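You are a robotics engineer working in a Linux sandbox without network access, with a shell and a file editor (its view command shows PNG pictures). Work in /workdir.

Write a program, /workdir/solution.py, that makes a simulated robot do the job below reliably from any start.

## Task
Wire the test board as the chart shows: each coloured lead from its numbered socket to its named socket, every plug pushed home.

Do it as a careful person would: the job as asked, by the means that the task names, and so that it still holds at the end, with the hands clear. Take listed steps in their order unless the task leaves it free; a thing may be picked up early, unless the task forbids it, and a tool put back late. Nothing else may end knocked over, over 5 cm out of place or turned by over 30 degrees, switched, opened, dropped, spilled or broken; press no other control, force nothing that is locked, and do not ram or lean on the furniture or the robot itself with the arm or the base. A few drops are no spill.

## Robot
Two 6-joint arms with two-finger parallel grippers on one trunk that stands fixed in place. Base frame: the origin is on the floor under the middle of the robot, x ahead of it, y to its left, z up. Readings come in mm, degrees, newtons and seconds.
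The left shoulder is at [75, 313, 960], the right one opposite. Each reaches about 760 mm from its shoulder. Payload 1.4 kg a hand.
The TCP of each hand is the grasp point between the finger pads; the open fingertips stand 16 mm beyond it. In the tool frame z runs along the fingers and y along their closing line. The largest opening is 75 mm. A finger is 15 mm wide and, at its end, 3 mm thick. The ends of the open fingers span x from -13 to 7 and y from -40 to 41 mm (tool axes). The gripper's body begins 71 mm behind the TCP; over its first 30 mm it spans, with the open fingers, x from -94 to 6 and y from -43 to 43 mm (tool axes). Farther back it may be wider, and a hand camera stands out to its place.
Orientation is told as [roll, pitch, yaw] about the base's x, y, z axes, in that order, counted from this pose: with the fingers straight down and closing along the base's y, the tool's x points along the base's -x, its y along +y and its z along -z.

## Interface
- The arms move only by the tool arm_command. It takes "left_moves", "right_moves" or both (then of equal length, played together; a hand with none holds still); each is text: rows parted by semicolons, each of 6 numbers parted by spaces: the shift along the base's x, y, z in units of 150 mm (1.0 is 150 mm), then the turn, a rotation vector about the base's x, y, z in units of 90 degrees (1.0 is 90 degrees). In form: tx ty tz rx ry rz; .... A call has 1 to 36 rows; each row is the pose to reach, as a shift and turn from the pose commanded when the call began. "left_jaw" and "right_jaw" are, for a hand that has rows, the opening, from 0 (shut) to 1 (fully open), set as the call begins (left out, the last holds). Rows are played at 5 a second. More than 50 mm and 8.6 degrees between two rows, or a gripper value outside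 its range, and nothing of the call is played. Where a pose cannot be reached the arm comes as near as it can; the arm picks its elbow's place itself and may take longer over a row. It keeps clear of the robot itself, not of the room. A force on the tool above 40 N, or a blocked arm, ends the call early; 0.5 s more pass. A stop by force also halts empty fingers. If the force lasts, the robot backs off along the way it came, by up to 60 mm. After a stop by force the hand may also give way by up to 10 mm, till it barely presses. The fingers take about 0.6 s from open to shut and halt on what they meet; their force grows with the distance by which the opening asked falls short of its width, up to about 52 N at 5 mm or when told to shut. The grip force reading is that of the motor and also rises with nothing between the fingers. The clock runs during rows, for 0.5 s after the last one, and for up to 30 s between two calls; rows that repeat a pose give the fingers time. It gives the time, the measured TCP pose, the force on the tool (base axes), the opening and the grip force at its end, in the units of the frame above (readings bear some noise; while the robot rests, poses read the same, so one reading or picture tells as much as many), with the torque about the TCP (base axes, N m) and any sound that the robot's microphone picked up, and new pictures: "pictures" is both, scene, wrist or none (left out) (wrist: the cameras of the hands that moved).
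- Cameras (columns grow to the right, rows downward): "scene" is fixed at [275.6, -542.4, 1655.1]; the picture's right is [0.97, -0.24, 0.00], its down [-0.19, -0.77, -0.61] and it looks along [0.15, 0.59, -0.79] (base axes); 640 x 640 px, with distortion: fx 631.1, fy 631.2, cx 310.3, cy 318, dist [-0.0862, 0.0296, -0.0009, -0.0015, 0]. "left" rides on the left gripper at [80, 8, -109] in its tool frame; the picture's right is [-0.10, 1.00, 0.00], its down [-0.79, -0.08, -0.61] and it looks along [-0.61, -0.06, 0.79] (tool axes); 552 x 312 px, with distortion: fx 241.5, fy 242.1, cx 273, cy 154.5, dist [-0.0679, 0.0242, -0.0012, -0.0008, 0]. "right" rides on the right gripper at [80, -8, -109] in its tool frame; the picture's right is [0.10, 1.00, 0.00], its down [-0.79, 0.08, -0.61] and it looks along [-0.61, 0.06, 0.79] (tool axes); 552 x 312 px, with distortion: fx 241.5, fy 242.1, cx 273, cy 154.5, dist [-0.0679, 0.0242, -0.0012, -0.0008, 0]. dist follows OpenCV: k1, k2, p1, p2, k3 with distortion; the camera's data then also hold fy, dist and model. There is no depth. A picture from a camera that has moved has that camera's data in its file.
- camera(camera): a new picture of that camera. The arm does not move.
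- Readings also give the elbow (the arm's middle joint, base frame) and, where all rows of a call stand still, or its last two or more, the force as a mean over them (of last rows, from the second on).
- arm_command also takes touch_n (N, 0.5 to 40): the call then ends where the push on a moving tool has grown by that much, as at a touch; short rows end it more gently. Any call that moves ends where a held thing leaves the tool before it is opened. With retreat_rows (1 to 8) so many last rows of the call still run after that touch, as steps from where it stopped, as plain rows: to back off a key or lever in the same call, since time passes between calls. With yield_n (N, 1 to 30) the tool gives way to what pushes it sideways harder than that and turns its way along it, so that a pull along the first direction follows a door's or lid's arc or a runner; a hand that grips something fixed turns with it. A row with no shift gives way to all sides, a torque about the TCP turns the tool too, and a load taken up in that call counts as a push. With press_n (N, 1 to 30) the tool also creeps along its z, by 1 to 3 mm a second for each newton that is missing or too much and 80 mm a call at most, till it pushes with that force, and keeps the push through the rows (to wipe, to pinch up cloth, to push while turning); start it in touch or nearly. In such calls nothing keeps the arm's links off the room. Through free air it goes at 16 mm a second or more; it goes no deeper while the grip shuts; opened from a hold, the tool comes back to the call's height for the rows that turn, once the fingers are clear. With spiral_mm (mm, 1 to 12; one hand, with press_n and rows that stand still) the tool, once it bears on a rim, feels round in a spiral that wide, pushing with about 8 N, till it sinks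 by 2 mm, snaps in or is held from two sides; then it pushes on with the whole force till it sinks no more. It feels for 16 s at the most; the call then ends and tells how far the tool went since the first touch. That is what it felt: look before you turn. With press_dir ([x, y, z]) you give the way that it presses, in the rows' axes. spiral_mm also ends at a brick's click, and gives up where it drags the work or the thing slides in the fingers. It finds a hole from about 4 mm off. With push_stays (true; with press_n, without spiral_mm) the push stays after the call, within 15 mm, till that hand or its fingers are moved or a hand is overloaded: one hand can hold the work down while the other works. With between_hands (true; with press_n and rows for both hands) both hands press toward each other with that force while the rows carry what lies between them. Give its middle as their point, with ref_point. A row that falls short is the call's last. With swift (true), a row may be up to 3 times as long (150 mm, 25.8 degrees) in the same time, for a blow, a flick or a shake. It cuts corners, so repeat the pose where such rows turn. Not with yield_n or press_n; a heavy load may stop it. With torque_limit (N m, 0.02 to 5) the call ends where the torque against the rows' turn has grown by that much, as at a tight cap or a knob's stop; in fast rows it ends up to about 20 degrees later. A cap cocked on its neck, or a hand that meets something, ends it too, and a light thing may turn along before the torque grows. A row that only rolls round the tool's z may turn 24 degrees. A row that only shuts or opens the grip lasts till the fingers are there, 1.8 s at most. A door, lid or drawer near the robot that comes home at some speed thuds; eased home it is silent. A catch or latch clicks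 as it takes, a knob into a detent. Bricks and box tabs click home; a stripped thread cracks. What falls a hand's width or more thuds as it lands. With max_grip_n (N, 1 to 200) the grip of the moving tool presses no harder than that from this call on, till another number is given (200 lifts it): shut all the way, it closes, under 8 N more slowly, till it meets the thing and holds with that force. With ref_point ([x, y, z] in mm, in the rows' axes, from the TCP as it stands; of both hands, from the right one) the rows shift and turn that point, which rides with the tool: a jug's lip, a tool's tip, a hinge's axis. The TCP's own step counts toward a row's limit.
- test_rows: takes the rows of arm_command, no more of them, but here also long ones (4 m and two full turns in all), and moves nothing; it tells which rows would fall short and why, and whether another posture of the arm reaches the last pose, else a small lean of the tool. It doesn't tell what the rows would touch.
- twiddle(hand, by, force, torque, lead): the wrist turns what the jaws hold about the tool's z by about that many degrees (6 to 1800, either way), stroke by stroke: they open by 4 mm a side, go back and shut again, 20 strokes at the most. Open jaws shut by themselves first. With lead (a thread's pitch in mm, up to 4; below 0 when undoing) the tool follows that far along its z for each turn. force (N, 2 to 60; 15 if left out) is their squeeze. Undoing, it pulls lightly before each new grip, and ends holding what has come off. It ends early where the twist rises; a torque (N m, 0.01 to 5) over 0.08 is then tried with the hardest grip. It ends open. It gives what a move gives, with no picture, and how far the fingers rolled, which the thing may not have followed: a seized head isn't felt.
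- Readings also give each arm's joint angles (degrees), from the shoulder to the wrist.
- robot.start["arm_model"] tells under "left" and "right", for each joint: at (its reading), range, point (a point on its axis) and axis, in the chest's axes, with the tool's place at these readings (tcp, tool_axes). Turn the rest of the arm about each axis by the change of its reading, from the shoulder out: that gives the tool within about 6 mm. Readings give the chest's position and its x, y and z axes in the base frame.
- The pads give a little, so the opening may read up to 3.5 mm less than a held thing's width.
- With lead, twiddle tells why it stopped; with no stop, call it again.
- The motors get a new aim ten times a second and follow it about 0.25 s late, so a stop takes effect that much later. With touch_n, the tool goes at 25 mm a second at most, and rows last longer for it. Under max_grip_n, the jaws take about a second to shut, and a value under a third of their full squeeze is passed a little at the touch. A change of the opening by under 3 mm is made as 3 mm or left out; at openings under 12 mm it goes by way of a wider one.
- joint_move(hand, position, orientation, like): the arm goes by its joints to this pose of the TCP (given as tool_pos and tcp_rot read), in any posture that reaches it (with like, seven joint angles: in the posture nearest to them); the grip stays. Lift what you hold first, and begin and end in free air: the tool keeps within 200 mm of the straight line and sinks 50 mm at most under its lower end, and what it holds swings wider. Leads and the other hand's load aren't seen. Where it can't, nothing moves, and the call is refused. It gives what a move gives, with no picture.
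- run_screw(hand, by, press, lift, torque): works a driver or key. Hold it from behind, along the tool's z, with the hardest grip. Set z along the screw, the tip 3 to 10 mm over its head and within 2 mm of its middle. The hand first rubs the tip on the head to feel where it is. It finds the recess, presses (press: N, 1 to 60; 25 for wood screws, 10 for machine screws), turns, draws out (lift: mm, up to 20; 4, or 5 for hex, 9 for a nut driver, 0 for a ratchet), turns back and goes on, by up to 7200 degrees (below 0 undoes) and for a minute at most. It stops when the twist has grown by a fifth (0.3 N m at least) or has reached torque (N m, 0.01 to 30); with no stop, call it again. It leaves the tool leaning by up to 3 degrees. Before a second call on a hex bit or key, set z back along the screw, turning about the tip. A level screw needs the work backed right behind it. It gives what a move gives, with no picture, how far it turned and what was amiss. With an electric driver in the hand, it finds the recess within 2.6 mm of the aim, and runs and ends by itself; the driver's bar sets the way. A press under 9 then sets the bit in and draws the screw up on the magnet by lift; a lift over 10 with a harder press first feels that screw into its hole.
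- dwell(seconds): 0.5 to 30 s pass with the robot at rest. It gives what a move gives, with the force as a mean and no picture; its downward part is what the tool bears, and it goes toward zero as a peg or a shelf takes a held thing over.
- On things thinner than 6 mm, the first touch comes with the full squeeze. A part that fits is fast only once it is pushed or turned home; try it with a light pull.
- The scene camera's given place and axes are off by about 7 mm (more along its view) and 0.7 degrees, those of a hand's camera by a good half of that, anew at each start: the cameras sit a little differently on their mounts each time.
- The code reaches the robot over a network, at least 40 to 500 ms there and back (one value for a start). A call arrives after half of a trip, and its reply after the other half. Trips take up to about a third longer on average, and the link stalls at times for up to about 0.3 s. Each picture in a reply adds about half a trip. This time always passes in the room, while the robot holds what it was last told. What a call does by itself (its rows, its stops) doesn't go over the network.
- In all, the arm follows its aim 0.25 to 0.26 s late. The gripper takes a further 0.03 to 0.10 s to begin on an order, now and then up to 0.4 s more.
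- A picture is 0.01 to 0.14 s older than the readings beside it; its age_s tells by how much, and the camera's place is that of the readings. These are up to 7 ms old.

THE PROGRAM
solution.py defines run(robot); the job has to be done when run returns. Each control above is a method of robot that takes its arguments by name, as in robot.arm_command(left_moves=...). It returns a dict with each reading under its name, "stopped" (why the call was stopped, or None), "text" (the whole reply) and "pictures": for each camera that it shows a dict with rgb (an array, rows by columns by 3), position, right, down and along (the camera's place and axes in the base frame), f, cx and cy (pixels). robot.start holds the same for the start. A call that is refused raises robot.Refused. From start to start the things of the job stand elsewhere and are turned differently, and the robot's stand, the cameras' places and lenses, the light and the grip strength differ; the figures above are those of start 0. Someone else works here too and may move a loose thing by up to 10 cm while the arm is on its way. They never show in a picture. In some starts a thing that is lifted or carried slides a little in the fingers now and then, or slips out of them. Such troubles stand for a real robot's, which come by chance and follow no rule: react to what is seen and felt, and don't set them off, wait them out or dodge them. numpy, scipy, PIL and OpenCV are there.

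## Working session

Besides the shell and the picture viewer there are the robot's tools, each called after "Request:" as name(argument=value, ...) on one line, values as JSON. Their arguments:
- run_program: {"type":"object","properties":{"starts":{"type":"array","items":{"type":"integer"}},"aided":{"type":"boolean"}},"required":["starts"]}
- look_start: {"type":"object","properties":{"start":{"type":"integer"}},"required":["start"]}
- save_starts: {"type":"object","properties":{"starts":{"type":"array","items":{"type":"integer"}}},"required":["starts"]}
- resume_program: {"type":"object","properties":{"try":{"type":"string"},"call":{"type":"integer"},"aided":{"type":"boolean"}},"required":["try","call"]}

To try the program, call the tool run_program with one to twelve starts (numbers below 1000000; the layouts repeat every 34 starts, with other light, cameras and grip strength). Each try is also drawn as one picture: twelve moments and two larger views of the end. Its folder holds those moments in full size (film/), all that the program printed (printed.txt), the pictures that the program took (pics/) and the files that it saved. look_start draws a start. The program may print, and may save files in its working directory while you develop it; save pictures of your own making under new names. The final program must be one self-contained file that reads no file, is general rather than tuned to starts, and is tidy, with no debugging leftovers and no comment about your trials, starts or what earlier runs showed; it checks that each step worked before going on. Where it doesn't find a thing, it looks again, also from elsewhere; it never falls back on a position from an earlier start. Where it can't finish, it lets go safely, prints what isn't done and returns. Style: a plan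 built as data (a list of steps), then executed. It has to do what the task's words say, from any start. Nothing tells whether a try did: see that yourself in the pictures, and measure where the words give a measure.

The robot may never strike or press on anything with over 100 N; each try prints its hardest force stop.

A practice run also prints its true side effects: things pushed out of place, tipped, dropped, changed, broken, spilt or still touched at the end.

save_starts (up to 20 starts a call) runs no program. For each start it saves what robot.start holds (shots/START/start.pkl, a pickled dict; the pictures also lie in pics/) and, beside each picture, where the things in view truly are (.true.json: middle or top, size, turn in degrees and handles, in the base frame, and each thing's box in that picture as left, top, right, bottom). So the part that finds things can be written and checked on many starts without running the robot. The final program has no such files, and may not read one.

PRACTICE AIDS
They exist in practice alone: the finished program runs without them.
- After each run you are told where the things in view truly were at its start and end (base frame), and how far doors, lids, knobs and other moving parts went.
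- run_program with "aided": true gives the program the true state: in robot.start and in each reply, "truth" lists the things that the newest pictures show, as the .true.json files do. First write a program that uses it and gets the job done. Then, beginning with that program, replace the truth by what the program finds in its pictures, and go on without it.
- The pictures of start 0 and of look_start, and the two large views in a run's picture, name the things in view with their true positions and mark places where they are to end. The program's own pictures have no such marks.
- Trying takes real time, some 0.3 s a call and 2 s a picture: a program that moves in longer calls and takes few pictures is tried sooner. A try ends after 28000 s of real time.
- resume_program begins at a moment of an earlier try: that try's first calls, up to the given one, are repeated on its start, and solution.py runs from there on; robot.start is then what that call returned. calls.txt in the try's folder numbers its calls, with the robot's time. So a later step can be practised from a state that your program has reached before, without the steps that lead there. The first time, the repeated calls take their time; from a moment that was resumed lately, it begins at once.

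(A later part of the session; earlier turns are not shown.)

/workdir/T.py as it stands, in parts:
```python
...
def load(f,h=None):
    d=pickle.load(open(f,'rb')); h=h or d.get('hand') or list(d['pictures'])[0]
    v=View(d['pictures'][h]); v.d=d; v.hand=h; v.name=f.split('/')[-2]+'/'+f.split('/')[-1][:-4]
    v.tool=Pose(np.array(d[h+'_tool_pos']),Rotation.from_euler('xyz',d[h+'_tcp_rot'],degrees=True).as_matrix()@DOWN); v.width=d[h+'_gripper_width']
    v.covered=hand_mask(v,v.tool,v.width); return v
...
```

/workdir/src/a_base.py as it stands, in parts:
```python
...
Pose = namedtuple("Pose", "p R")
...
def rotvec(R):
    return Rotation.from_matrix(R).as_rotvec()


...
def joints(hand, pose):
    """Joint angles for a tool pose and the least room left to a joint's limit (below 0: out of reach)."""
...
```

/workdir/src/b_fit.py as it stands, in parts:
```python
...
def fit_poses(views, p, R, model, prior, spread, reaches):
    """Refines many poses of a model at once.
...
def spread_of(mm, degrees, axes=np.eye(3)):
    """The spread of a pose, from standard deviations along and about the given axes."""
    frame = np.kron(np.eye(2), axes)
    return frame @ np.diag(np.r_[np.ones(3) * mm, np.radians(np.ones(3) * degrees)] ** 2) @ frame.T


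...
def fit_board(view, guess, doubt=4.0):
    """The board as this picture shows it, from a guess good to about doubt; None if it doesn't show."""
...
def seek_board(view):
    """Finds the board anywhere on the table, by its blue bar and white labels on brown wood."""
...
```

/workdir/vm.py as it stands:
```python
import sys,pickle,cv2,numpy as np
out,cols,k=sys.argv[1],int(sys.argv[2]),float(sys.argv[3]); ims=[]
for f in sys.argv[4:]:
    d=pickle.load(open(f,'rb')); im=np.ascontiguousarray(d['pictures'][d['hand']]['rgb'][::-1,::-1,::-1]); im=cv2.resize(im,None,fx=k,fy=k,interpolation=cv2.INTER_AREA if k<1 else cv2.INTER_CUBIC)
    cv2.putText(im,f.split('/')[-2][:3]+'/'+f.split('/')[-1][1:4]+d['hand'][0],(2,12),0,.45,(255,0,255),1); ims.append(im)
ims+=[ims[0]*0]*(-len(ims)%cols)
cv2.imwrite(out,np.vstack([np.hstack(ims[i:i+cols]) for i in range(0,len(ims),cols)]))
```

```bash
cd /workdir; cat src/a_base.py; cat src/b_fit.py
```

```text
"""Wires the test board as its chart shows.

Lengths are in mm, angles in degrees, forces in N, all in the robot's base frame unless told.
"""
import itertools
from collections import namedtuple

import cv2
import numpy as np
from scipy.optimize import linear_sum_assignment
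from scipy.spatial.transform import Rotation

HANDS = ("left", "right")
SIDE = {"left": 1, "right": -1}
OTHER = {"left": "right", "right": "left"}
UP = np.array([0.0, 0.0, 1.0])
TABLE_Z = 740.0

Pose = namedtuple("Pose", "p R")


class Failed(Exception):
    """A step did not do what it should."""


# ---------------------------------------------------------------- geometry

def unit(v):
    v = np.asarray(v, float)
    return v / np.maximum(np.linalg.norm(v, axis=-1, keepdims=True), 1e-9)


def dist(a, b=0.0):
    return np.linalg.norm(np.asarray(a, float) - b, axis=-1)


def wrap(angle, period=360.0):
    return (angle + period / 2) % period - period / 2


def heading(v):
    return np.degrees(np.arctan2(v[1], v[0]))


def rx(a):
    c, s = np.cos(np.radians(a)), np.sin(np.radians(a))
    return np.array([[1, 0, 0], [0, c, -s], [0, s, c]])


def ry(a):
    c, s = np.cos(np.radians(a)), np.sin(np.radians(a))
    return np.array([[c, 0, s], [0, 1, 0], [-s, 0, c]])


def rz(a):
    c, s = np.cos(np.radians(a)), np.sin(np.radians(a))
    return np.array([[c, -s, 0], [s, c, 0], [0, 0, 1]])


def rotvec(R):
    return Rotation.from_matrix(R).as_rotvec()


def rotmat(v):
    return Rotation.from_rotvec(v).as_matrix()


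def angle_of(R):
    return np.degrees(np.arccos(np.clip((np.trace(R) - 1) / 2, -1, 1)))


def place(pose, points):
    """Points given in the frame of a pose, in the outer frame."""
    return pose.p + np.asarray(points, float) @ pose.R.T


def compose(a, b):
    return Pose(a.p + a.R @ b.p, a.R @ b.R)


def inverse(a):
    return Pose(-a.R.T @ a.p, a.R.T)


def shifted(pose, by):
    return Pose(pose.p + by, pose.R)


DOWN = np.diag([-1.0, 1.0, -1.0])


def pointing(yaw, tilt):
    """Tool axes with the fingers raised by tilt from straight down toward yaw, camera below."""
    return rz(yaw) @ ry(-tilt) @ DOWN


# ---------------------------------------------------------------- the arms

JOINT_RANGE = np.array([[-148, 173], [-88, 118], [14, 175], [-88, 88], [2, 178], [-118, 118]], float)
JOINT_STIFFNESS = np.array([200.0, 400.0, 200.0, 15.0, 15.0, 15.0])  # N m per radian
UPPER_ARM, FOREARM, WRIST_DROP = 264.0, np.array([245.0, 0.0, 60.0]), 74.0
WRIST_TO_TCP = np.array([44.0, 0.0, 166.3])


def shoulder(hand):
    return np.array([60.0, 300.0 * SIDE[hand], 960.0])


def forward(hand, q):
    """The tool's pose, and each joint's axis and place, at joint angles q."""
    s = SIDE[hand]
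    swing = rz(-s * q[0])
    p2 = shoulder(hand) + 20 * swing[:, 0]
    p3 = p2 + UPPER_ARM * (swing @ ry(q[1]))[:, 2]
    p4 = p3 + swing @ ry(q[1] + q[2] - 90) @ FOREARM
    r4 = swing @ ry(q[1] + q[2] + q[3] - 180)
    wrist = p4 - WRIST_DROP * r4[:, 2]
    r5 = r4 @ rx(s * (q[4] - 90))
    R = r5 @ rz(s * q[5]) @ DOWN
    axes = np.array([-s * UP, swing[:, 1], swing[:, 1], swing[:, 1], s * r4[:, 0], s * r5[:, 2]])
    return Pose(wrist + R @ WRIST_TO_TCP, R), axes, np.array([shoulder(hand), p2, p3, p4, wrist, wrist])


def joints(hand, pose):
    """Joint angles for a tool pose and the least room left to a joint's limit (below 0: out of reach)."""
    s = SIDE[hand]
    d = pose.p - pose.R @ WRIST_TO_TCP - shoulder(hand)
    azimuth = heading(d)
    m = rz(-azimuth) @ pose.R @ DOWN
    pitch = -np.arctan2(m[0, 2], m[2, 2])
    lean, roll = np.degrees([-np.arcsin(np.clip(m[1, 2], -1, 1)), np.arctan2(m[1, 0], m[1, 1])])
    r = np.hypot(d[0], d[1]) - 20 - WRIST_DROP * np.sin(pitch)
    z = d[2] + WRIST_DROP * np.cos(pitch)
    fore = dist(FOREARM)
    cosine = (r * r + z * z - UPPER_ARM ** 2 - fore ** 2) / (2 * UPPER_ARM * fore)
    bend = np.arccos(np.clip(cosine, -1, 1))
    q2 = np.degrees(np.arctan2(r, z) - np.arctan2(fore * np.sin(bend), UPPER_ARM + fore * np.cos(bend)))
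    q3 = np.degrees(bend + np.arctan2(FOREARM[2], FOREARM[0]))
    q = np.array([-s * azimuth, q2, q3, 180 - np.degrees(pitch) - q2 - q3, 90 + s * lean, s * roll])
    room = np.minimum(q - JOINT_RANGE[:, 0], JOINT_RANGE[:, 1] - q).min()
    return q, min(room, -1.0) - 50 * (cosine - 1) if cosine > 1 else room


def room(hand, *poses):
    return min(joints(hand, pose)[1] for pose in poses)


# ---------------------------------------------------------------- pictures

class View:
    """One picture with its camera."""

    def __init__(self, picture):
        self.rgb = np.asarray(picture["rgb"], np.float32)
        self.pose = Pose(np.asarray(picture["position"], float),
                         np.array([picture["right"], picture["down"], picture["along"]], float).T)
        self.focal = np.array([picture["f"], picture.get("fy", picture["f"])], float)
        self.centre = np.array([picture["cx"], picture["cy"]], float)
        self.dist = np.asarray(picture.get("dist", np.zeros(5)), float)
        self.covered = np.zeros(self.rgb.shape[:2], np.uint8)

    def pixels(self, points):
        """Where points show; those behind or far beside the camera land outside the picture."""
        c = (np.asarray(points, float) - self.pose.p) @ self.pose.R
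        depth = np.maximum(c[..., 2], 1e-3)
        x, y = np.clip(c[..., 0] / depth, -2, 2), np.clip(c[..., 1] / depth, -2, 2)
        k1, k2, p1, p2, k3 = self.dist
        r2 = x * x + y * y
        gain = 1 + r2 * (k1 + r2 * (k2 + r2 * k3))
        u = x * gain + 2 * p1 * x * y + p2 * (r2 + 2 * x * x)
        v = y * gain + p1 * (r2 + 2 * y * y) + 2 * p2 * x * y
        return np.stack([u, v], -1) * self.focal + self.centre

    def rays(self, pixels):
        pixels = np.asarray(pixels, float)
        K = np.array([[self.focal[0], 0, self.centre[0]], [0, self.focal[1], self.centre[1]], [0, 0, 1]])
        flat = cv2.undistortPoints(pixels.reshape(-1, 1, 2), K, self.dist)[:, 0]
        return unit(np.c_[flat, np.ones(len(flat))] @ self.pose.R.T).reshape(pixels.shape[:-1] + (3,))

    def inside(self, pixels, margin=0.0):
        size = np.array(self.rgb.shape[1::-1])
        return ((pixels >= margin) & (pixels <= size - 1 - margin)).all(-1)

    def sample(self, pixels, image=None):
        image = self.rgb if image is None else image
        flat = np.asarray(pixels, np.float32).reshape(-1, 2)
        grid = np.zeros((len(flat) // 1024 + 1, 1024, 2), np.float32)
        grid.reshape(-1, 2)[:len(flat)] = flat
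        values = cv2.remap(image, grid, None, cv2.INTER_LINEAR, borderMode=cv2.BORDER_REPLICATE)
        return values.reshape((-1,) + image.shape[2:])[:len(flat)].reshape(pixels.shape[:-1] + image.shape[2:])


# ---------------------------------------------------------------- fitting models to edges

Edges = namedtuple("Edges", "points along weight bright")


def box_hides(eye, points, low, high):
    """Whether a box lies between the eye and the points (all in the box's frame)."""
    way = eye - points
    way = np.where(np.abs(way) < 1e-6, 1e-6, way)
    a, b = (np.asarray(low) - points) / way, (np.asarray(high) - points) / way
    enter, leave = np.minimum(a, b).max(-1), np.maximum(a, b).min(-1)
    return (leave > np.maximum(enter, 0)) & (enter < 1)


def hand_mask(view, tool, width):
    """The pixels that the camera's own gripper covers."""
    tip = [(8, 0, 17), (8, 4, 17), (-9, 0, 17), (-9, 4, 17), (8, 0, -4), (8, 12, -4), (-22, 0, -4), (-22, 12, -4)]
    root = tip[4:] + [(8, 0, -62), (8, 38, -62), (-40, 44, -45), (-92, 0, -52), (-92, 30, -60)]
    parts = [(np.array(part) + [0, width / 2, 0]) * [1, s, 1] for part in (tip, root) for s in (1, -1)]
    parts.append(np.array(list(itertools.product((10, -94), (-48, 48), (-58, -100)))))
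    mask = np.zeros(view.rgb.shape[:2], np.uint8)
    for part in parts:
        cv2.fillConvexPoly(mask, cv2.convexHull(view.pixels(place(tool, part)).round().astype(np.int32)), 1)
    return mask


def trace_edges(view, points, along, reach, bright=None):
    """Seeks the picture's edge across each model edge.

    Gives the offset in pixels, its strength, the strength right on the model's edge, and how
    the offset follows a move of the point. With bright (a step toward the brighter side), only
    edges of that sense count.
    """
    at = view.pixels(points)
    tangent = unit(view.pixels(points + 0.3 * along) - at)
    normal = tangent[..., ::-1] * [1, -1]
    slope = np.stack([((view.pixels(points + 0.3 * axis) - at) * normal).sum(-1) / 0.3 for axis in np.eye(3)], -1)
    pace = max(0.5, reach / 8)
    count = int(np.ceil(reach / pace)) + 1
    offsets = np.arange(-count, count + 1) * pace
    line = at[..., None, :] + normal[..., None, :] * offsets[:, None]
    colour = sum(view.sample(line + k * tangent[..., None, :]) for k in (-1.2, 0.0, 1.2)) / 3
    change = colour[..., 2:, :] - colour[..., :-2, :]
    strength = np.sqrt((change ** 2).sum(-1))
    if bright is not None:
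        sense = np.sign((slope * bright).sum(-1))[..., None]
        strength = strength * (change.sum(-1) * sense >= 0)
    offsets = offsets[1:-1]
    best = (np.sqrt(strength) * (1 - 0.4 * (offsets / offsets[-1]) ** 2)).argmax(-1).clip(1, len(offsets) - 2)
    before, peak, after = (np.take_along_axis(strength, best[..., None] + k, -1)[..., 0] for k in (-1, 0, 1))
    offset = offsets[best] + pace * np.clip(0.5 * (before - after) / np.minimum(before - 2 * peak + after, -1e-3), -1, 1)
    seen = view.inside(at, 2)
    return offset, peak * seen, strength[..., count - 1] * seen, slope


def fit_poses(views, p, R, model, prior, spread, reaches):
    """Refines many poses of a model at once.

    model(eye) gives the edges that show from eye, in the model's frame. The poses are drawn
    toward prior, whose spread is a 6 by 6 matrix (mm and radians). Gives places, axes and
    each pose's support in the pictures.
    """
    precision = np.linalg.inv(spread)
    for reach in reaches:
        away = np.c_[p - prior.p, rotvec(R @ np.swapaxes(prior.R, -1, -2))]
        normal, pull = np.tile(precision, (len(p), 1, 1)), -away @ precision
        support = -0.5 * np.einsum("hi,ij,hj->h", away, precision, away)
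        for view in views:
            edges = model(np.einsum("hji,hj->hi", R, view.pose.p - p))
            turned = [None if v is None else v @ np.swapaxes(R, 1, 2) for v in (edges.points, edges.along, edges.bright)]
            points = turned[0] + p[:, None]
            offset, strength, on_edge, slope = trace_edges(view, points, turned[1], reach, turned[2])
            weight = edges.weight * (view.sample(view.pixels(points), view.covered) == 0)
            support += (weight * (np.log1p(on_edge / 6) - 0.6)).sum(1)
            scale = max(0.4, reach / 3)
            weight = weight * strength ** 2 / (strength ** 2 + 64) / (scale ** 2 + offset ** 2)
            jacobian = np.concatenate([slope, np.cross(turned[0], slope)], -1)
            normal += np.einsum("hn,hni,hnj->hij", weight, jacobian, jacobian)
            pull += np.einsum("hn,hni->hi", weight * offset, jacobian)
        step = np.linalg.solve(normal, pull[..., None])[..., 0]
        p, R = p + step[:, :3], rotmat(step[:, 3:]) @ R
    return p, R, support


def spread_of(mm, degrees, axes=np.eye(3)):
    """The spread of a pose, from standard deviations along and about the given axes."""
    frame = np.kron(np.eye(2), axes)
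    return frame @ np.diag(np.r_[np.ones(3) * mm, np.radians(np.ones(3) * degrees)] ** 2) @ frame.T


# ---------------------------------------------------------------- the board
# Its frame: origin on the wood under the middle of the numbered row, x toward the named row, y along the rows.

SOCKETS = 8
PITCH, NAMED_X, SOCKET_Z, BOARD_Z = 42.0, 95.0, 22.0, TABLE_Z + 14
BAR = np.array([[-14.0, -167.0, 0.0], [14.0, 167.0, SOCKET_Z]])
BLOCK = np.array([[-12.0, -13.0, 0.0], [12.0, 13.0, SOCKET_Z]])
WOOD = np.array([[-54.0, -179.0], [163.0, 179.0]])
NUMBER_LABEL = np.array([[-41.0, -15.0], [-19.0, 15.0]])
NAME_LABEL = np.array([[57.0, -20.0], [73.0, 20.0]])
HOLE = np.array([[-4.35, -6.0], [4.35, 6.0]])

Socket = namedtuple("Socket", "named index")


def mouth(socket):
    """The middle of a socket's opening, in the board's frame."""
    return np.array([NAMED_X * socket.named, ((SOCKETS - 1) / 2 - socket.index) * PITCH, SOCKET_Z])


def board_edges():
    rows = []

    def outline(corners, z, inside_bright, sides, count):
        (x0, y0), (x1, y1) = corners[0][:2], corners[1][:2]
        for t in (np.arange(count) + 0.7) / (count + 0.4):
            x, y = x0 + t * (x1 - x0), y0 + t * (y1 - y0)
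            for side, point, inward in (("f", (x0, y), (1, 0)), ("b", (x1, y), (-1, 0)),
                                        ("r", (x, y0), (0, 1)), ("l", (x, y1), (0, -1))):
                if side in sides:
                    rows.append([*point, z, inward[1], inward[0], 0, *np.multiply(inward, inside_bright), 0])

    for index in range(SOCKETS):
        near, far = mouth(Socket(False, index))[:2], mouth(Socket(True, index))[:2]
        outline(NUMBER_LABEL + near, 0, 1, "fbrl", 4)
        outline(NAME_LABEL + near, 0, 1, "fb", 4)
        outline(HOLE + far, SOCKET_Z, -1, "fbrl", 3)
        outline(BLOCK[:, :2] + far, SOCKET_Z, 1, "brl", 3)
    outline(BAR, 0, -1, "f", 24)
    outline(BAR, SOCKET_Z, -1, "b", 24)
    outline(BAR, SOCKET_Z, -1, "rl", 4)
    return np.split(np.array(rows, float), 3, axis=1)


BOARD_EDGES = board_edges()


def board_model(eye):
    points, along, bright = BOARD_EDGES
    boxes = [BAR] + [BLOCK + mouth(Socket(True, index)) * [1, 1, 0] for index in range(SOCKETS)]
    hidden = np.any([box_hides(eye[:, None], points, low + 0.6, high - 0.6) for low, high in boxes], 0)
    return Edges(points, along, 1.0 - hidden, bright)


def fit_board(view, guess, doubt=4.0):
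    """The board as this picture shows it, from a guess good to about doubt; None if it doesn't show."""
    steps = (-1.5, 0, 1.5)
    starts = guess.p + doubt * np.array(list(itertools.product(steps, steps, (0,))))
    p, R, support = fit_poses([view], starts, np.tile(guess.R, (len(starts), 1, 1)), board_model, guess,
                              spread_of(2 * doubt, 2.0), (6, 5, 4, 3, 2, 1.5, 1.5))
    best = support.argmax()
    view.support = support[best]
    return Pose(p[best], R[best]) if support[best] > 40 else None


def seek_board(view):
    """Finds the board anywhere on the table, by its blue bar and white labels on brown wood."""
    warmth = np.log((view.rgb[..., 0] + 8) / (view.rgb[..., 2] + 8))
    warmth = np.clip(warmth - np.median(warmth[view.covered == 0]), -0.5, 0.5) * (view.covered == 0)
    cell = 2.0
    x, y = np.mgrid[-60:90:cell, -185:185:cell]
    beside = np.abs(wrap(y - PITCH / 2, PITCH))
    on_wood = (x > WOOD[0, 0]) & (np.abs(y) < WOOD[1, 1])
    ledge = on_wood & (x < BAR[0, 0] - 2)
    label = (x > NUMBER_LABEL[0, 0]) & (x < NUMBER_LABEL[1, 0]) & (beside < NUMBER_LABEL[1, 1]) & (np.abs(y) < 170)
    names = (x > NAME_LABEL[0, 0]) & (x < NAME_LABEL[1, 0]) & (np.abs(y) < 168)
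    bar = (np.abs(x) < BAR[1, 0]) & (np.abs(y) < BAR[1, 1])
    low = 1.0 * ledge - 2.0 * label + 1.0 * (on_wood & (x > 42) & (x < 80)) - 2.0 * names
    grid = np.stack(np.mgrid[-330:330:cell, -560:560:cell], -1)
    middle = np.array([460.0, 60.0])
    found = []
    for yaw in range(-15, 16, 3):
        ground = middle + grid @ rz(yaw)[:2, :2].T
        score = 0
        for kernel, z in ((low, BOARD_Z), (-1.0 * bar, BOARD_Z + SOCKET_Z)):
            pixels = view.pixels(np.dstack([ground, np.full(ground.shape[:2], z)]))
            flat = (view.sample(pixels, warmth.astype(np.float32)) * view.inside(pixels)).astype(np.float32)
            score = score + cv2.matchTemplate(flat, kernel.astype(np.float32), cv2.TM_CCORR)
        i, j = np.unravel_index(score.argmax(), score.shape)
        origin = ground[i, j] - rz(yaw)[:2, :2] @ [x[0, 0], y[0, 0]]
        found.append((score[i, j], Pose(np.r_[origin, BOARD_Z], rz(yaw))))
    return fit_board(view, max(found, key=lambda item: item[0])[1], 5.0)


# ---------------------------------------------------------------- the plug
# Its frame: origin in the middle of the body's shoulder, z toward the tip, x along the body's wider side.

BODY = np.array([[-8.0, -7.0, -26.0], [8.0, 7.0, 0.0]])
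TIP = np.array([[-5.5, -3.75, 0.0], [5.5, 3.75, 9.0]])
TIP_LENGTH, CHAMFER = 10.5, 1.3
BOOT_END, BOOT_RADII = -34.0, (4.4, 2.6)


def plug_edges():
    """Rows of point, direction and the normals of the two faces that meet there."""
    rows = []

    def edge(a, b, first, second, count):
        a, b = np.array(a, float), np.array(b, float)
        for t in (np.arange(count) + 0.8) / (count + 0.6):
            rows.append(np.r_[a + t * (b - a), unit(b - a), unit(first), unit(second)])

    for sx, sy in itertools.product((1, -1), repeat=2):
        for (low, high), count in ((BODY, 6), (TIP, 3)):
            x, y = sx * high[0], sy * high[1]
            edge((x, y, low[2]), (x, y, high[2]), (sx, 0, 0), (0, sy, 0), count)
    for axis, sign in itertools.product((0, 1), (1, -1)):
        out, across = sign * np.eye(3)[axis], np.eye(3)[1 - axis]
        for half, z, first, second in ((BODY[1], BODY[0, 2], out, -UP), (BODY[1], 0, out, UP),
                                       (TIP[1], 0, out, out), (TIP[1], TIP[1, 2], out, out + UP),
                                       (TIP[1] - CHAMFER, TIP_LENGTH, out + UP, UP)):
            middle, span = out * half[axis] + UP * z, across * half[1 - axis]
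            edge(middle - span, middle + span, first, second, 4 if half[0] > 6 else 3)
    return np.split(np.array(rows), 4, axis=1)


PLUG_EDGES = plug_edges()


def plug_model(eye):
    points, along, first, second = PLUG_EDGES
    way = unit(eye[:, None] - points)
    facing = np.stack([(way * first).sum(-1), (way * second).sum(-1)])
    front, back = facing.max(0), facing.min(0)
    weight = np.clip(front / 0.1, 0, 1) * np.where(back < 0, 1.0, np.where((first == second).all(1), 1.0, 0.4))
    sideways = unit(np.cross(eye, UP))[:, None]
    t = np.array([0.25, 0.55, 0.85] * 2)[:, None]
    sign = np.repeat([1, -1], 3)[:, None]
    slant = sideways * sign * (BOOT_RADII[1] - BOOT_RADII[0]) + UP * (BOOT_END - BODY[0, 2])
    boot = sideways * sign * BOOT_RADII[0] + UP * BODY[0, 2] + t * slant
    points = np.concatenate([np.broadcast_to(points, (len(eye),) + points.shape), boot], 1)
    along = np.concatenate([np.broadcast_to(along, (len(eye),) + along.shape), unit(slant)], 1)
    weight = np.c_[weight, np.ones((len(eye), len(t)))]
    for low, high in (BODY, TIP):
        weight = weight * ~box_hides(eye[:, None], points, low + 0.3, high - 0.3)
    return Edges(points, along, weight, None)
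```

```bash
cd /workdir; cat src/c_motion.py; cat src/dev.py; cat T.py; ls runs; ls *.py
```

```text
# ---------------------------------------------------------------- motion

class Arms:
    """Drives both arms and keeps their latest readings and commanded poses."""

    def __init__(self, robot):
        self.robot = robot
        self.readings = dict(robot.start)
        self.aim = {hand: self.pose(hand) for hand in HANDS}

    def pose(self, hand):
        turn = Rotation.from_euler("xyz", self.readings[hand + "_tcp_rot"], degrees=True)
        return Pose(np.array(self.readings[hand + "_tool_pos"], float), turn.as_matrix() @ DOWN)

    def width(self, hand):
        return self.readings[hand + "_gripper_width"]

    def look(self, hand):
        reply = self.robot.camera(camera=hand)
        self.readings.update(reply)
        view = View(reply["pictures"][hand])
        view.covered = hand_mask(view, self.pose(hand), self.width(hand))
        return view

    def play(self, paths, opening=None, **options):
        """Runs rows of poses, one list for each moving hand; tells whether all were played."""
        length = len(next(iter(paths.values())))
        for first in range(0, length, 20):
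            request = {}
            for hand, path in paths.items():
                start = self.aim[hand]
                rows = [np.r_[(pose.p - start.p) / 150, rotvec(pose.R @ start.R.T) / (np.pi / 2)]
                        for pose in path[first:first + 20]]
                request[hand + "_moves"] = "; ".join(" ".join(f"{v:.5f}" for v in row) for row in rows)
                if opening and hand in opening and first == 0:
                    request[hand + "_jaw"] = min(opening[hand] / 75, 1.0)
            reply = self.robot.arm_command(**request, **options)
            self.readings.update(reply)
            for hand, path in paths.items():
                self.aim[hand] = self.pose(hand) if reply["stopped"] else path[first:first + 20][-1]
            if reply["stopped"]:
                return False
        return True

    def route(self, hand, goal, count, by_joints):
        start = self.aim[hand]
        parts = np.arange(1, count + 1) / count
        if by_joints:
            q0, q1 = joints(hand, start)[0], joints(hand, goal)[0]
            return [forward(hand, q0 + (q1 - q0) * f)[0] for f in parts]
        turn = rotvec(goal.R @ start.R.T)
        return [Pose(start.p + (goal.p - start.p) * f, rotmat(turn * f) @ start.R) for f in parts]

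    def move(self, goals, by_joints=False, step=40.0, rest=0, **options):
        """Takes hands to their goals along a straight line, or evenly in their joints."""
        count = 1
        while True:
            paths = {hand: self.route(hand, goal, count, by_joints) for hand, goal in goals.items()}
            excess = max(max(dist(b.p, a.p) / step, angle_of(b.R @ a.R.T) / min(8.0, step / 5))
                         for hand, path in paths.items() for a, b in zip([self.aim[hand]] + path, path))
            if excess <= 1:
                return self.play({hand: path + path[-1:] * rest for hand, path in paths.items()}, **options)
            count = max(count + 1, int(count * excess))


# ---- development hooks (not in the final file)
import pickle, time
def log(*a):
    with open('log.txt','a') as f: print(*[np.round(x,1).tolist() if isinstance(x,np.ndarray) else (round(float(x),2) if isinstance(x,(float,np.floating)) else x) for x in a],file=f)
def rpy(R): return Rotation.from_matrix(R@DOWN).as_euler('xyz',degrees=True)
_play,_look=Arms.play,Arms.look
_n=[0]
def play(s,paths,opening=None,**o):
    ok=_play(s,paths,opening,**o); r=s.readings
    for h in paths:
        log('  mv',h[0],'t',r['t'],s.pose(h).p,rpy(s.pose(h).R),'err',s.pose(h).p-paths[h][-1].p,'F',r.get(h+'_mean force',r[h+'_contact_force']),'w',s.width(h),(r['stopped'] or '')[:90],[l[:150] for l in r['text'].split('\n') if not l.startswith(('left_','right_','t:','chest')) and 'joints allow' not in l and 'stopped' not in l] or '')
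    r.pop('left_mean force',None); r.pop('right_mean force',None)
    return ok
def look(s,h):
    v=_look(s,h); _n[0]+=1; v.n=_n[0]
    pickle.dump(dict(s.readings,hand=h),open('v%03d.pkl'%_n[0],'wb'))
    log('  look',h[0],_n[0],[(t['name'],t['centre'],t['yaw'],t['tilt']) for t in s.readings.get('truth',[]) if 'plug' in t['name'] and t['centre'][2]>765] or '')
    return v
Arms.play,Arms.look=play,look
# offline helpers
import glob,pickle,time,sys,os
exec(''.join(open(f).read() for f in sorted(glob.glob('/workdir/src/[a-z]_*.py'))))
np.set_printoptions(precision=1,suppress=True,linewidth=170)
def rpy(R): return Rotation.from_matrix(R@DOWN).as_euler('xyz',degrees=True)
def load(f,h=None):
    d=pickle.load(open(f,'rb')); h=h or d.get('hand') or list(d['pictures'])[0]
    v=View(d['pictures'][h]); v.d=d; v.hand=h; v.name=f.split('/')[-2]+'/'+f.split('/')[-1][:-4]
    v.tool=Pose(np.array(d[h+'_tool_pos']),Rotation.from_euler('xyz',d[h+'_tcp_rot'],degrees=True).as_matrix()@DOWN); v.width=d[h+'_gripper_width']
    v.covered=hand_mask(v,v.tool,v.width); return v
def draw(v,items=(),k=1.5,box=None,mask=False,text='',gain=1):
    im=np.clip(v.rgb[...,::-1]*gain,0,255).astype(np.uint8)
    x0,y0,x1,y1=box or (0,0,552,312)
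    im=cv2.copyMakeBorder(im,200,200,200,200,0)[y0+200:y1+200,x0+200:x1+200]
    im=cv2.resize(im,None,fx=k,fy=k,interpolation=cv2.INTER_CUBIC)
    def P(u): return tuple(int(round(a)) for a in (np.array(u)-[x0,y0]+.5)*k-.5)
    if mask:
        for c in cv2.findContours(v.covered,cv2.RETR_LIST,cv2.CHAIN_APPROX_SIMPLE)[0]: cv2.polylines(im,[np.array([P(u[0]) for u in c])],True,(0,255,255))
    for it in items:
        if isinstance(it,tuple) and len(it)==2 and callable(it[0]):
            m,ps=it; e=m((ps.R.T@(v.pose.p-ps.p))[None]); pts=e.points[0] if e.points.ndim==3 else e.points
            for u in v.pixels(place(ps,pts[e.weight[0]>.2])): cv2.circle(im,P(u),1,(255,0,255) if m is board_model else (0,255,0),-1)
        else:
            for u in v.pixels(np.atleast_2d(it)): cv2.circle(im,P(u),3,(255,255,0),1)
    im=np.ascontiguousarray(im[::-1,::-1]); cv2.putText(im,v.name+' '+text,(2,12),0,.42,(255,0,255),1); return im
def sheet(ims,cols,out='/workdir/v/m1.png'):
    ims=list(ims); ims+=[ims[0]*0]*(-len(ims)%cols); cv2.imwrite(out,np.vstack([np.hstack(ims[i:i+cols]) for i in range(0,len(ims),cols)]))
003_start0
004_start0
005_start0
006_start0
007_start0
008_start0
009_start0
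010_start0
011_start0
012_start0
013_start0
014_start0
015_start14
015_start23
015_start33
015_start4
015_start9
016_start23
016_start33
T.py
ba.py
exp.py
kin.py
lib0.py
mont.py
solution.py
t.py
vm.py
```

View /workdir/start0/pics/000_scene.png

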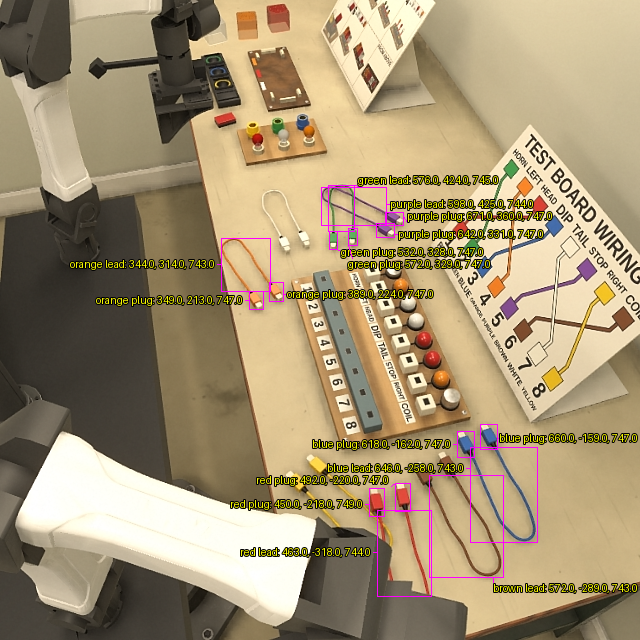

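```bash
cd /workdir; cat exp.py; python3 vm.py v/m1.png 2 1.3 runs/015_start23/v00{1,2,3,4,5,6}.pkl; ls runs/014_start0/pics | head -50; ls shots/0 shots/0/pics; head -c 1500 shots/0/pics/*scene.true.json
```

```text
def run(robot):
    a=Arms(robot)
    a.move({'left':Pose(np.array([300,100,1010.]),pointing(0,5))},by_joints=True,rest=2)
    b=seek_board(a.look('left')); rng=np.random.default_rng(1)
    for h in HANDS:
        home=Pose(np.array([280,430.*SIDE[h],970]),pointing(0,0))
        n=0
        while n<22:
            R=pointing(rng.uniform(-70,70),rng.uniform(-15,48))@rz(rng.uniform(-25,25))
            target=b.p+[rng.uniform(0,95),rng.uniform(-100,100),10]
            way=R@unit([-.3,0,.95])
            p=target-way*rng.uniform(170,330)-R@[80,0,-109]
            P=Pose(p,R); q,m=joints(h,P); pts=forward(h,q)[2]
            if m<8 or p[2]<870 or pts[3,2]<980 or pts[4,0]<210 or place(P,[95,0,-122])[0]<200 or place(P,[95,0,-122])[2]<860: continue
            a.move({h:P},by_joints=True,rest=2); a.look(h); n+=1
        a.move({h:home},by_joints=True)
000_left.json
000_left.png
000_right.json
000_right.png
000_scene.json
000_scene.png
011_left.json
011_left.png
013_left.json
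013_left.png
016_left.json
016_left.png
019_left.json
019_left.png
022_left.json
022_left.png
023_scene.json
023_scene.png
025_left.json
025_left.png
026_scene.json
026_scene.png
028_left.json
028_left.png
029_scene.json
029_scene.png
033_right.json
033_right.png
035_right.json
035_right.png
038_right.json
038_right.png
043_right.json
043_right.png
045_right.json
045_right.png
046_scene.json
046_scene.png
shots/0:
pics
start.pkl

shots/0/pics:
000_left.json
000_left.png
000_left.true.json
000_right.json
000_right.png
000_right.true.json
000_scene.json
000_scene.png
000_scene.true.json
{"time_s": 0.0, "things": [{"name": "red lead", "centre": [463.0, -318.0, 744.0], "corners": [[443.0, -384.0, 743.0], [473.0, -385.0, 742.0], [490.0, -239.0, 747.0], [449.0, -238.0, 749.0]], "top_z": 750.0, "box": [377, 510, 431, 596]}, {"name": "red plug", "centre": [450.0, -218.0, 749.0], "size": [16.0, 14.0, 43.0], "yaw": -4.0, "tilt": 88, "foot_top_z": [740.0, 758.0], "box": [369, 488, 384, 516]}, {"name": "red plug", "centre": [492.0, -220.0, 747.0], "size": [16.0, 14.0, 43.0], "yaw": -6.0, "tilt": 90, "foot_top_z": [740.0, 754.0], "box": [395, 483, 410, 511]}, {"name": "green lead", "centre": [576.0, 424.0, 745.0], "corners": [[537.0, 347.0, 747.0], [578.0, 347.0, 748.0], [608.0, 482.0, 744.0], [578.0, 489.0, 742.0]], "top_z": 748.0, "box": [328, 185, 354, 231]}, {"name": "green plug", "centre": [532.0, 328.0, 747.0], "size": [16.0, 14.0, 43.0], "yaw": 164.0, "tilt": 90, "foot_top_z": [740.0, 754.0], "box": [329, 231, 337, 249]}, {"name": "green plug", "centre": [572.0, 329.0, 747.0], "size": [16.0, 14.0, 43.0], "yaw": 162.0, "tilt": 88, "foot_top_z": [740.0, 755.0], "box": [348, 228, 357, 245]}, {"name": "blue lead", "centre": [646.0, -258.0, 743.0], "corners": [[619.0, -181.0, 747.0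], [639.0, -324.0, 742.0], [664.0, -321.0, 742.0], [661.0, -178.0, 747.0]], "top_z": 747.0, "box": [470, 447, 537, 542]}, {"name": "blue plug", "centre": [618.0, -162.0, 747.0], "size": [16.0, 14.0, 43.0], "yaw": 4.0, "tilt": 90, "foot_top_z": [740.0, 754.0], "box": [457, 431, 474, 457]}, {
```

View /workdir/v/m1.png

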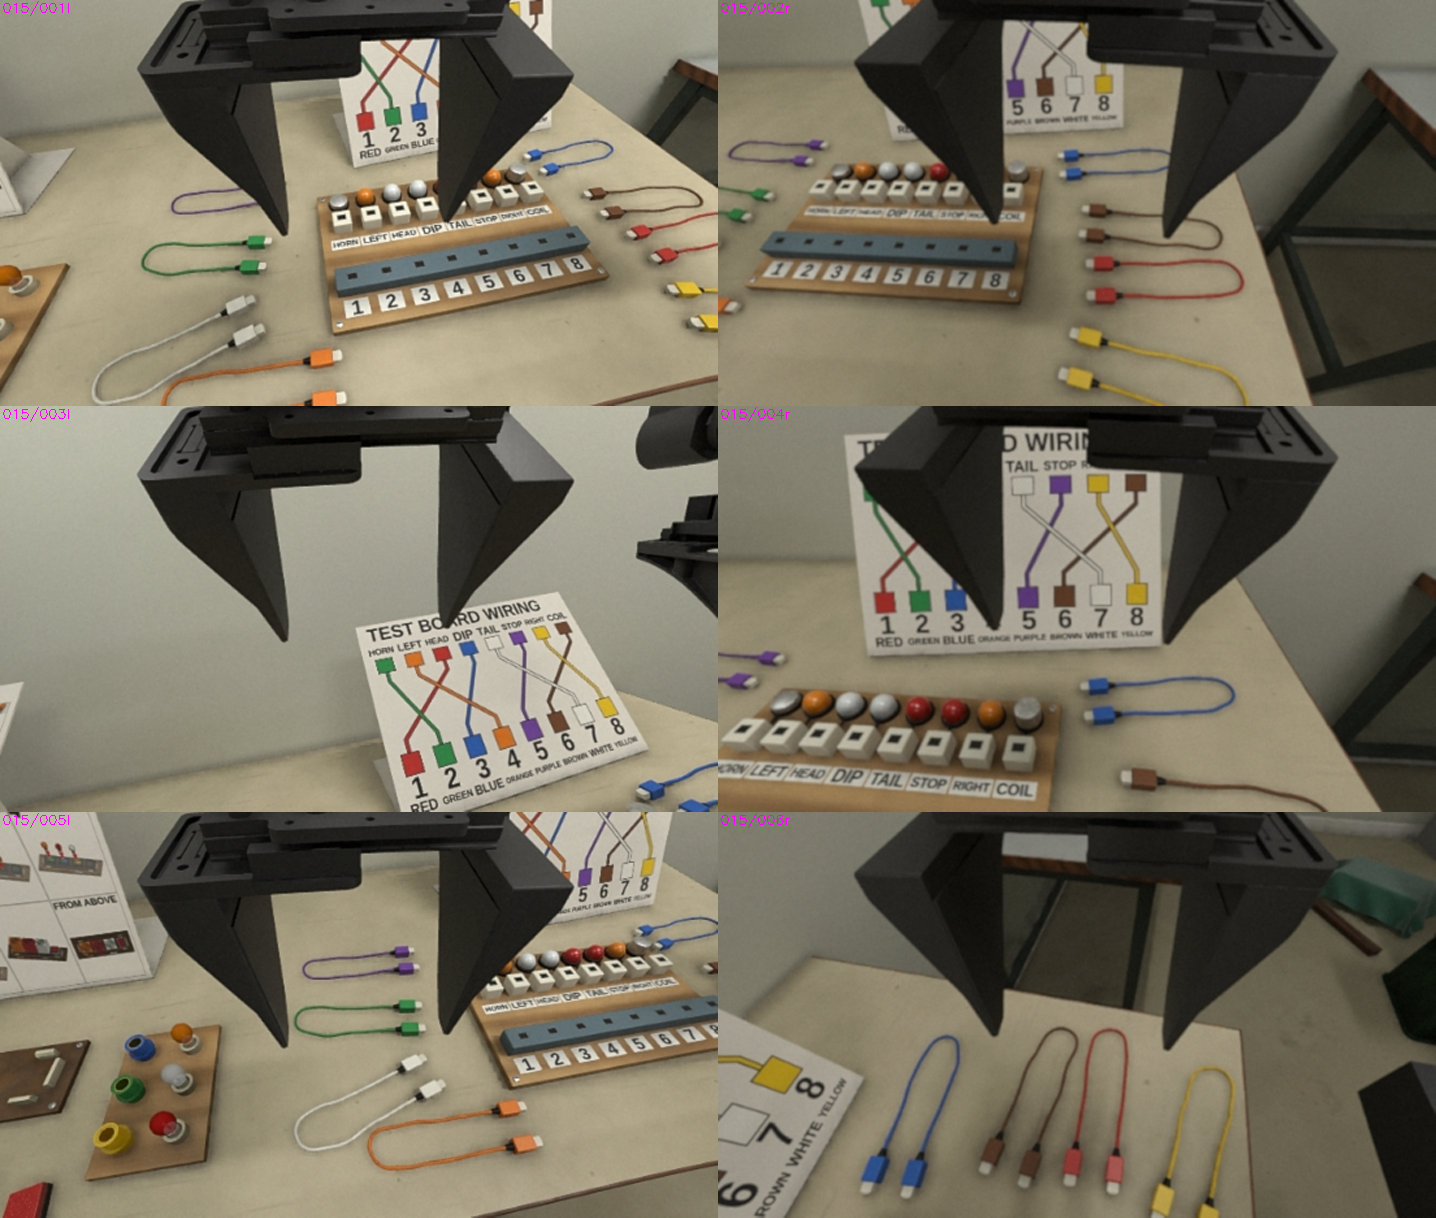

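```bash
cd /workdir; cat > t.py <<'E'
exec(open('T.py').read())
out={}
for s in (23,33):
    fs=sorted(glob.glob(f'runs/016_start{s}/v*.pkl'))
    b0=seek_board(load(fs[0]))
    L=[]
    for f in fs:
        v=load(f)
        best=None
        for g in (lambda: seek_board(v), lambda: fit_board(v,b0,8)):
            b=g()
            if b is not None and (best is None or v.support>best[1]): best=(b,v.support)
        if best is None: print(f,'none'); continue
        b,sup=best
        # refine with wide prior
        p,R,su=fit_poses([v],b.p[None],b.R[None],board_model,b,spread_of(30,10),(3,2,1.5,1.5,1.5,1.5,1.5))
        b=Pose(p[0],R[0])
        q=np.array(v.d[v.hand+'_joint angles'])
        L.append(dict(f=f,hand=v.hand,b=b,sup=su[0],cam=v.pose,tool=v.tool,q=q))
        print(f[-8:-4],v.hand[0],int(su[0]),b.p,np.degrees(rotvec(b.R)),joints(v.hand,v.tool)[0].round())
    out[s]=L
pickle.dump({s:[{k:(tuple(x) if isinstance(x,Pose) else x) for k,x in d.items()} for d in L] for s,L in out.items()},open('cal016.pkl','wb'))
E
python3 t.py
```

```text
v001 l 648 [446.3 -38.7 757.1] [-1.5  0.5  4.8] [36. 13. 83. 80. 93. 36.]
v002 l 673 [428.  -53.7 760.2] [-2.4  2.3  4.4] [ 34.  31.  74.  59.  81. -27.]
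v003 l 417 [424.5 -99.9 765.2] [-3.6  2.9  3.2] [ 38.  30.  90.  24.  84. -18.]
v004 l 322 [430.6 -97.8 760.6] [-1.5 -2.2  4.4] [ 31.  44.  67.  45.  80. -17.]
v005 l 824 [433.5 -47.9 757. ] [-3.6 -0.   4. ] [ 56.  53.  39.  79. 117.  70.]
v006 l 499 [433.2 -52.6 760.4] [-3.8  0.8  3.7] [ 44.  34.  88.  28. 103.  45.]
v007 l 381 [441.4 -46.4 759.2] [-2.7  0.2  4.6] [ 42.  41.  58.  68. 110.  81.]
v008 l 469 [429.2 -56.9 758.5] [-3.   1.5  4.2] [41. 50. 50. 60. 93.  6.]
v009 l 477 [424.9 -55.6 757.7] [-3.1  1.6  4.2] [46. 41. 61. 58. 95. -2.]
v010 l 420 [439.  -49.3 759.1] [-3.5 -0.7  3.8] [ 51.  44.  60.  67. 126.  82.]
v011 l 312 [451.2 -58.9 760.2] [-1.  -0.5  7.4] [ 26.   5. 134.  -3.  88.   9.]
runs/016_start23/v012.pkl none
v013 l 444 [443.1 -38.6 758.2] [-2.  -0.1  4.7] [ 40.  41.  60.  76. 107.  94.]
v014 l 659 [431.7 -55.8 761.5] [-3.1  1.7  4.2] [36. 31. 78. 49. 89. -4.]
v015 l 745 [437.7 -55.6 761. ] [-2.5  1.4  4.3] [30. 33. 66. 65. 88. 11.]
v016 l 791 [438.2 -49.4 760. ] [-4.  -0.2  3.7] [ 55.  31.  86.  51. 125.  48.]
v017 l 524 [429.9 -58.4 759.9] [-2.5  1.8  4.2] [34. 52. 43. 69. 86. -9.]
v018 l 528 [433.4 -99.2 763. ] [-4.6  1.   3.3] [ 49.  32.  92.  23. 114.  15.]
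v019 l 332 [423.3 -59.2 760. ] [-3.7  2.3  3.5] [43. 33. 81. 33. 93. -6.]
v020 l 784 [426.9 -49.7 756.3] [-3.7  1.7  3.9] [ 54.  30.  82.  40. 103.  48.]
v021 l 757 [439.6 -52.  758.6] [-2.1  0.8  4.5] [33. 38. 60. 72. 91. 21.]
v022 l 638 [435.6 -54.1 760.3] [-3.6  0.6  3.9] [ 45.  28.  87.  43. 107.  18.]
v023 l 802 [435.7 -49.9 758.2] [-3.3  0.3  4. ] [ 49.  34.  75.  57. 110.  48.]
v024 r 575 [428.3 -36.5 766.1] [-1.4  0.4  1.8] [ 57.  39.  81.  61. 135.  85.]
v025 r 402 [432.9 -42.4 758.9] [-1.1 -1.5  1.5] [ 17.  14. 110.  30.  63. -66.]
v026 r 206 [427.2 -44.1 760.8] [-1.3  0.3  2.4] [ 27.  45.  58.  69. 102.  61.]
v027 r 449 [435.8 -38.1 767.5] [-1.  -1.1  2. ] [ 52.  35.  72.  54. 108.  24.]
v028 r 457 [432.6 -41.1 760.3] [-1.4 -1.6  1.2] [ 29.  14. 124.   0.  79.  10.]
v029 r 576 [431.  -41.8 761.4] [-0.9 -0.4  2.7] [31. 43. 52. 78. 91. 29.]
v030 r 410 [435.4 -39.9 766.4] [-1.  -0.8  2.1] [ 49.  53.  44.  69. 108.  33.]
v031 r 565 [427.7 -41.5 760.3] [-1.6 -0.4  2.1] [ 30.  24.  94.  44. 102.  25.]
v032 r 331 [430.1 -45.1 758.9] [-1.3 -0.2  2.3] [22. 51. 53. 60. 88.  1.]
v033 r 440 [432.4 -40.2 760.7] [-1.4 -1.6  1.2] [ 30.  12. 124.  -0.  79.   5.]
v034 r 369 [432.5 -42.5 759.3] [-1.5 -1.5  1.3] [ 24.  14. 115.  13.  73. -17.]
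v035 r 407 [429.4 -41.  760.4] [-1.1 -0.5  2.6] [29. 44. 64. 64. 93. 35.]
v036 r 374 [430.6 -44.9 756.6] [-1.4 -1.2  2. ] [ 14.  37.  76.  49.  69. -35.]
v037 r 431 [430.7 -43.1 756.1] [-1.9 -1.4  1.1] [ 18.   9. 128.   1.  73.   4.]
v038 r 405 [431.7 -43.1 760.5] [-1.5 -0.9  2. ] [ 27.  25.  84.  48.  84. -27.]
v039 r 359 [433.1 -42.5 763.8] [-1.  -0.5  2.3] [ 41.  49.  45.  75. 104.  46.]
v040 r 541 [433.7 -39.3 764.8] [-0.7 -0.6  2.6] [42. 41. 54. 75. 99. 26.]
v041 r 560 [431.8 -44.4 756.5] [-1.8 -1.4  1.2] [ 13.   0. 128.  18.  66.  -7.]
v042 r 420 [432.2 -43.4 762.5] [-1.4 -0.6  1.9] [ 37.  22.  87.  46. 101.  19.]
v043 r 530 [430.1 -40.5 761.8] [-1.5 -0.8  1.7] [ 40.  12. 111.  30. 105.  49.]
v044 r 314 [433.7 -41.2 766.9] [ 0.9 -0.7  4.7] [ 59.  56.  46.  69. 133.  80.]
v045 r 435 [432.  -41.9 763.2] [-1.3 -0.8  1.9] [ 41.  24.  91.  41. 105.  44.]
v001 l 659 [431.4 -12.7 762.8] [-3.7 -0.6  0.7] [37. 13. 82. 80. 93. 36.]
v002 l 576 [431.4  -5.  758.1] [-3.9 -0.5  0.8] [ 36.  44.  59.  75. 100.  79.]
v003 l 602 [428.3  -8.4 759. ] [-4.1 -0.6 -0.3] [ 41.  40.  73.  49. 102.  53.]
v004 l 644 [432.3  -9.  762.1] [-3.4 -1.   0.4] [30. 30. 73. 69. 94. -6.]
v005 l 506 [430.8  -8.6 763.1] [-3.7 -1.  -0.3] [35. 26. 89. 39. 94.  4.]
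v006 l 377 [430.8 -10.7 757.9] [-3.9 -0.7 -0.2] [38. 56. 39. 67. 99.  9.]
v007 l 581 [433.5  -5.3 762.4] [-3.5 -1.4  0. ] [25. 39. 70. 56. 89.  3.]
v008 l 745 [428.5 -10.  758. ] [-4.  -0.5  0.4] [ 40.  41.  59.  78. 103.  61.]
v009 l 463 [432.2  -4.2 763. ] [-3.7 -1.3 -0. ] [28. 35. 82. 47. 90. 35.]
v010 l 514 [432.    0.  766.6] [-2.8 -2.1 -0.4] [ 15.  27.  99.  29.  75. -37.]
v011 l 326 [436.3  -5.  763.7] [-3.4 -0.9  0.5] [23. 38. 63. 73. 92. 67.]
v012 l 475 [431.4  -6.1 759.1] [-3.2 -0.5  0.3] [30. 60. 33. 82. 95.  0.]
v013 l 661 [430.4  -8.7 758.2] [-3.7 -0.7  0.5] [37. 43. 57. 75. 99. -6.]
v014 l 389 [433.7  -5.1 761.6] [-3.8 -0.7  0.7] [ 34.  34.  75.  64. 109.  70.]
v015 l 712 [433.7   1.6 770.4] [-2.4 -2.4 -0.4] [  8.  11. 118.  25.  82.  -4.]
v016 l 651 [429.1  -5.9 756.9] [-3.8 -0.4  0.8] [ 38.  45.  57.  81. 108.  58.]
v017 l 654 [429.1  -4.3 756.5] [-3.6 -0.2  0.8] [ 36.  53.  44.  85. 105.  42.]
v018 l 704 [427.5  -9.  757.1] [-4.  -0.4  0.3] [ 41.  45.  60.  73. 110.  49.]
v019 l 259 [435.9   0.6 765. ] [-3.4 -1.5  1.1] [ 15.  29.  84.  78.  69. 114.]
v020 l 316 [435.   -0.2 762.5] [-3.2 -1.2  1.2] [15. 37. 72. 86. 71. 99.]
v021 l 285 [436.8   1.9 763.7] [-3.4 -1.2  1.5] [ 14.  36.  73.  86.  70. 100.]
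v022 l 284 [435.1   0.1 762.9] [-3.4 -1.2  1.2] [ 15.  37.  73.  86.  70. 100.]
v023 l 317 [434.2  -0.8 766.6] [-3.8 -1.4  0.7] [ 22.  19. 101.  59.  73. 118.]
v024 r 200 [440.6  42.7 766.7] [ 6.6 -3.8 -1.5] [ 45.  40.  65.  70. 123.  92.]
v025 r 150 [454.3  56.4 755.1] [-0.  -2.1 -9.9] [ 50.  33.  78.  53. 113.  70.]
v026 r 315 [450.1  53.3 759.2] [ 3.4 -5.6 -5.5] [ 47.  25.  87.  49. 106.  43.]
v027 r 143 [452.4  76.5 754.3] [  2.5  -1.3 -11.6] [ 61.  44.  71.  69. 135.  90.]
v028 r 127 [437.1  79.8 771.3] [-1.1  0.2 -0.2] [ 22.  13. 110.  28.  65. -62.]
v029 r 323 [447.3  38.4 763.2] [ 5.  -4.3 -1.6] [ 31.  45.  56.  71. 102.  64.]
v030 r 259 [444.6 104.4 752. ] [ 2.  -6.1 -7.5] [ 56.  38.  66.  58. 110.  28.]
v031 r 63 [475.1 188.9 754.3] [-1.5  3.7 -9.4] [ 33.  13. 124.   1.  81.  14.]
runs/016_start33/v032.pkl none
v033 r 252 [439.9 -47.6 757.3] [ 5.7 -4.5 -1.4] [ 35.  43.  70.  59. 114.  72.]
v034 r 151 [462.4  47.  756.9] [-2.7 -4.5 -9. ] [ 34.  24.  94.  46. 103.  30.]
runs/016_start33/v035.pkl none
v036 r 70 [449.3  86.2 760.5] [-0.4 -2.1 -3. ] [28. 31. 91. 35. 79. -3.]
v037 r 67 [481.7 207.8 747.3] [-0.5  2.2 -8.5] [ 35.  12. 124.   0.  83.   9.]
v038 r 216 [ 440.2 -142.3  747.5] [ 3.6 -4.3 -2. ] [22. 48. 62. 70. 89. 88.]
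runs/016_start33/v039.pkl none
v040 r 284 [444.3  40.7 755.4] [ 1.1 -4.3 -2.7] [33. 44. 62. 66. 93. 38.]
v041 r 186 [445.3  75.8 765.6] [-0.1 -1.7 -1. ] [ 17.  35.  78.  47.  70. -32.]
v042 r 91 [473.5 199.7 749.7] [ 0.4  2.1 -3.6] [ 23.   8. 128.   1.  77.   8.]
v043 r 151 [443.8  85.2 764.3] [-2.3 -1.7 -1.9] [ 31.  25.  83.  49.  86. -23.]
v044 r 137 [458.4 160.7 750.1] [ 2.2  2.  -2.9] [ 19.  -2. 129.  17.  69.  -2.]
v045 r 138 [450.2  94.  760.9] [-1.4 -4.5 -4.8] [ 42.  24.  84.  49. 103.  23.]
```

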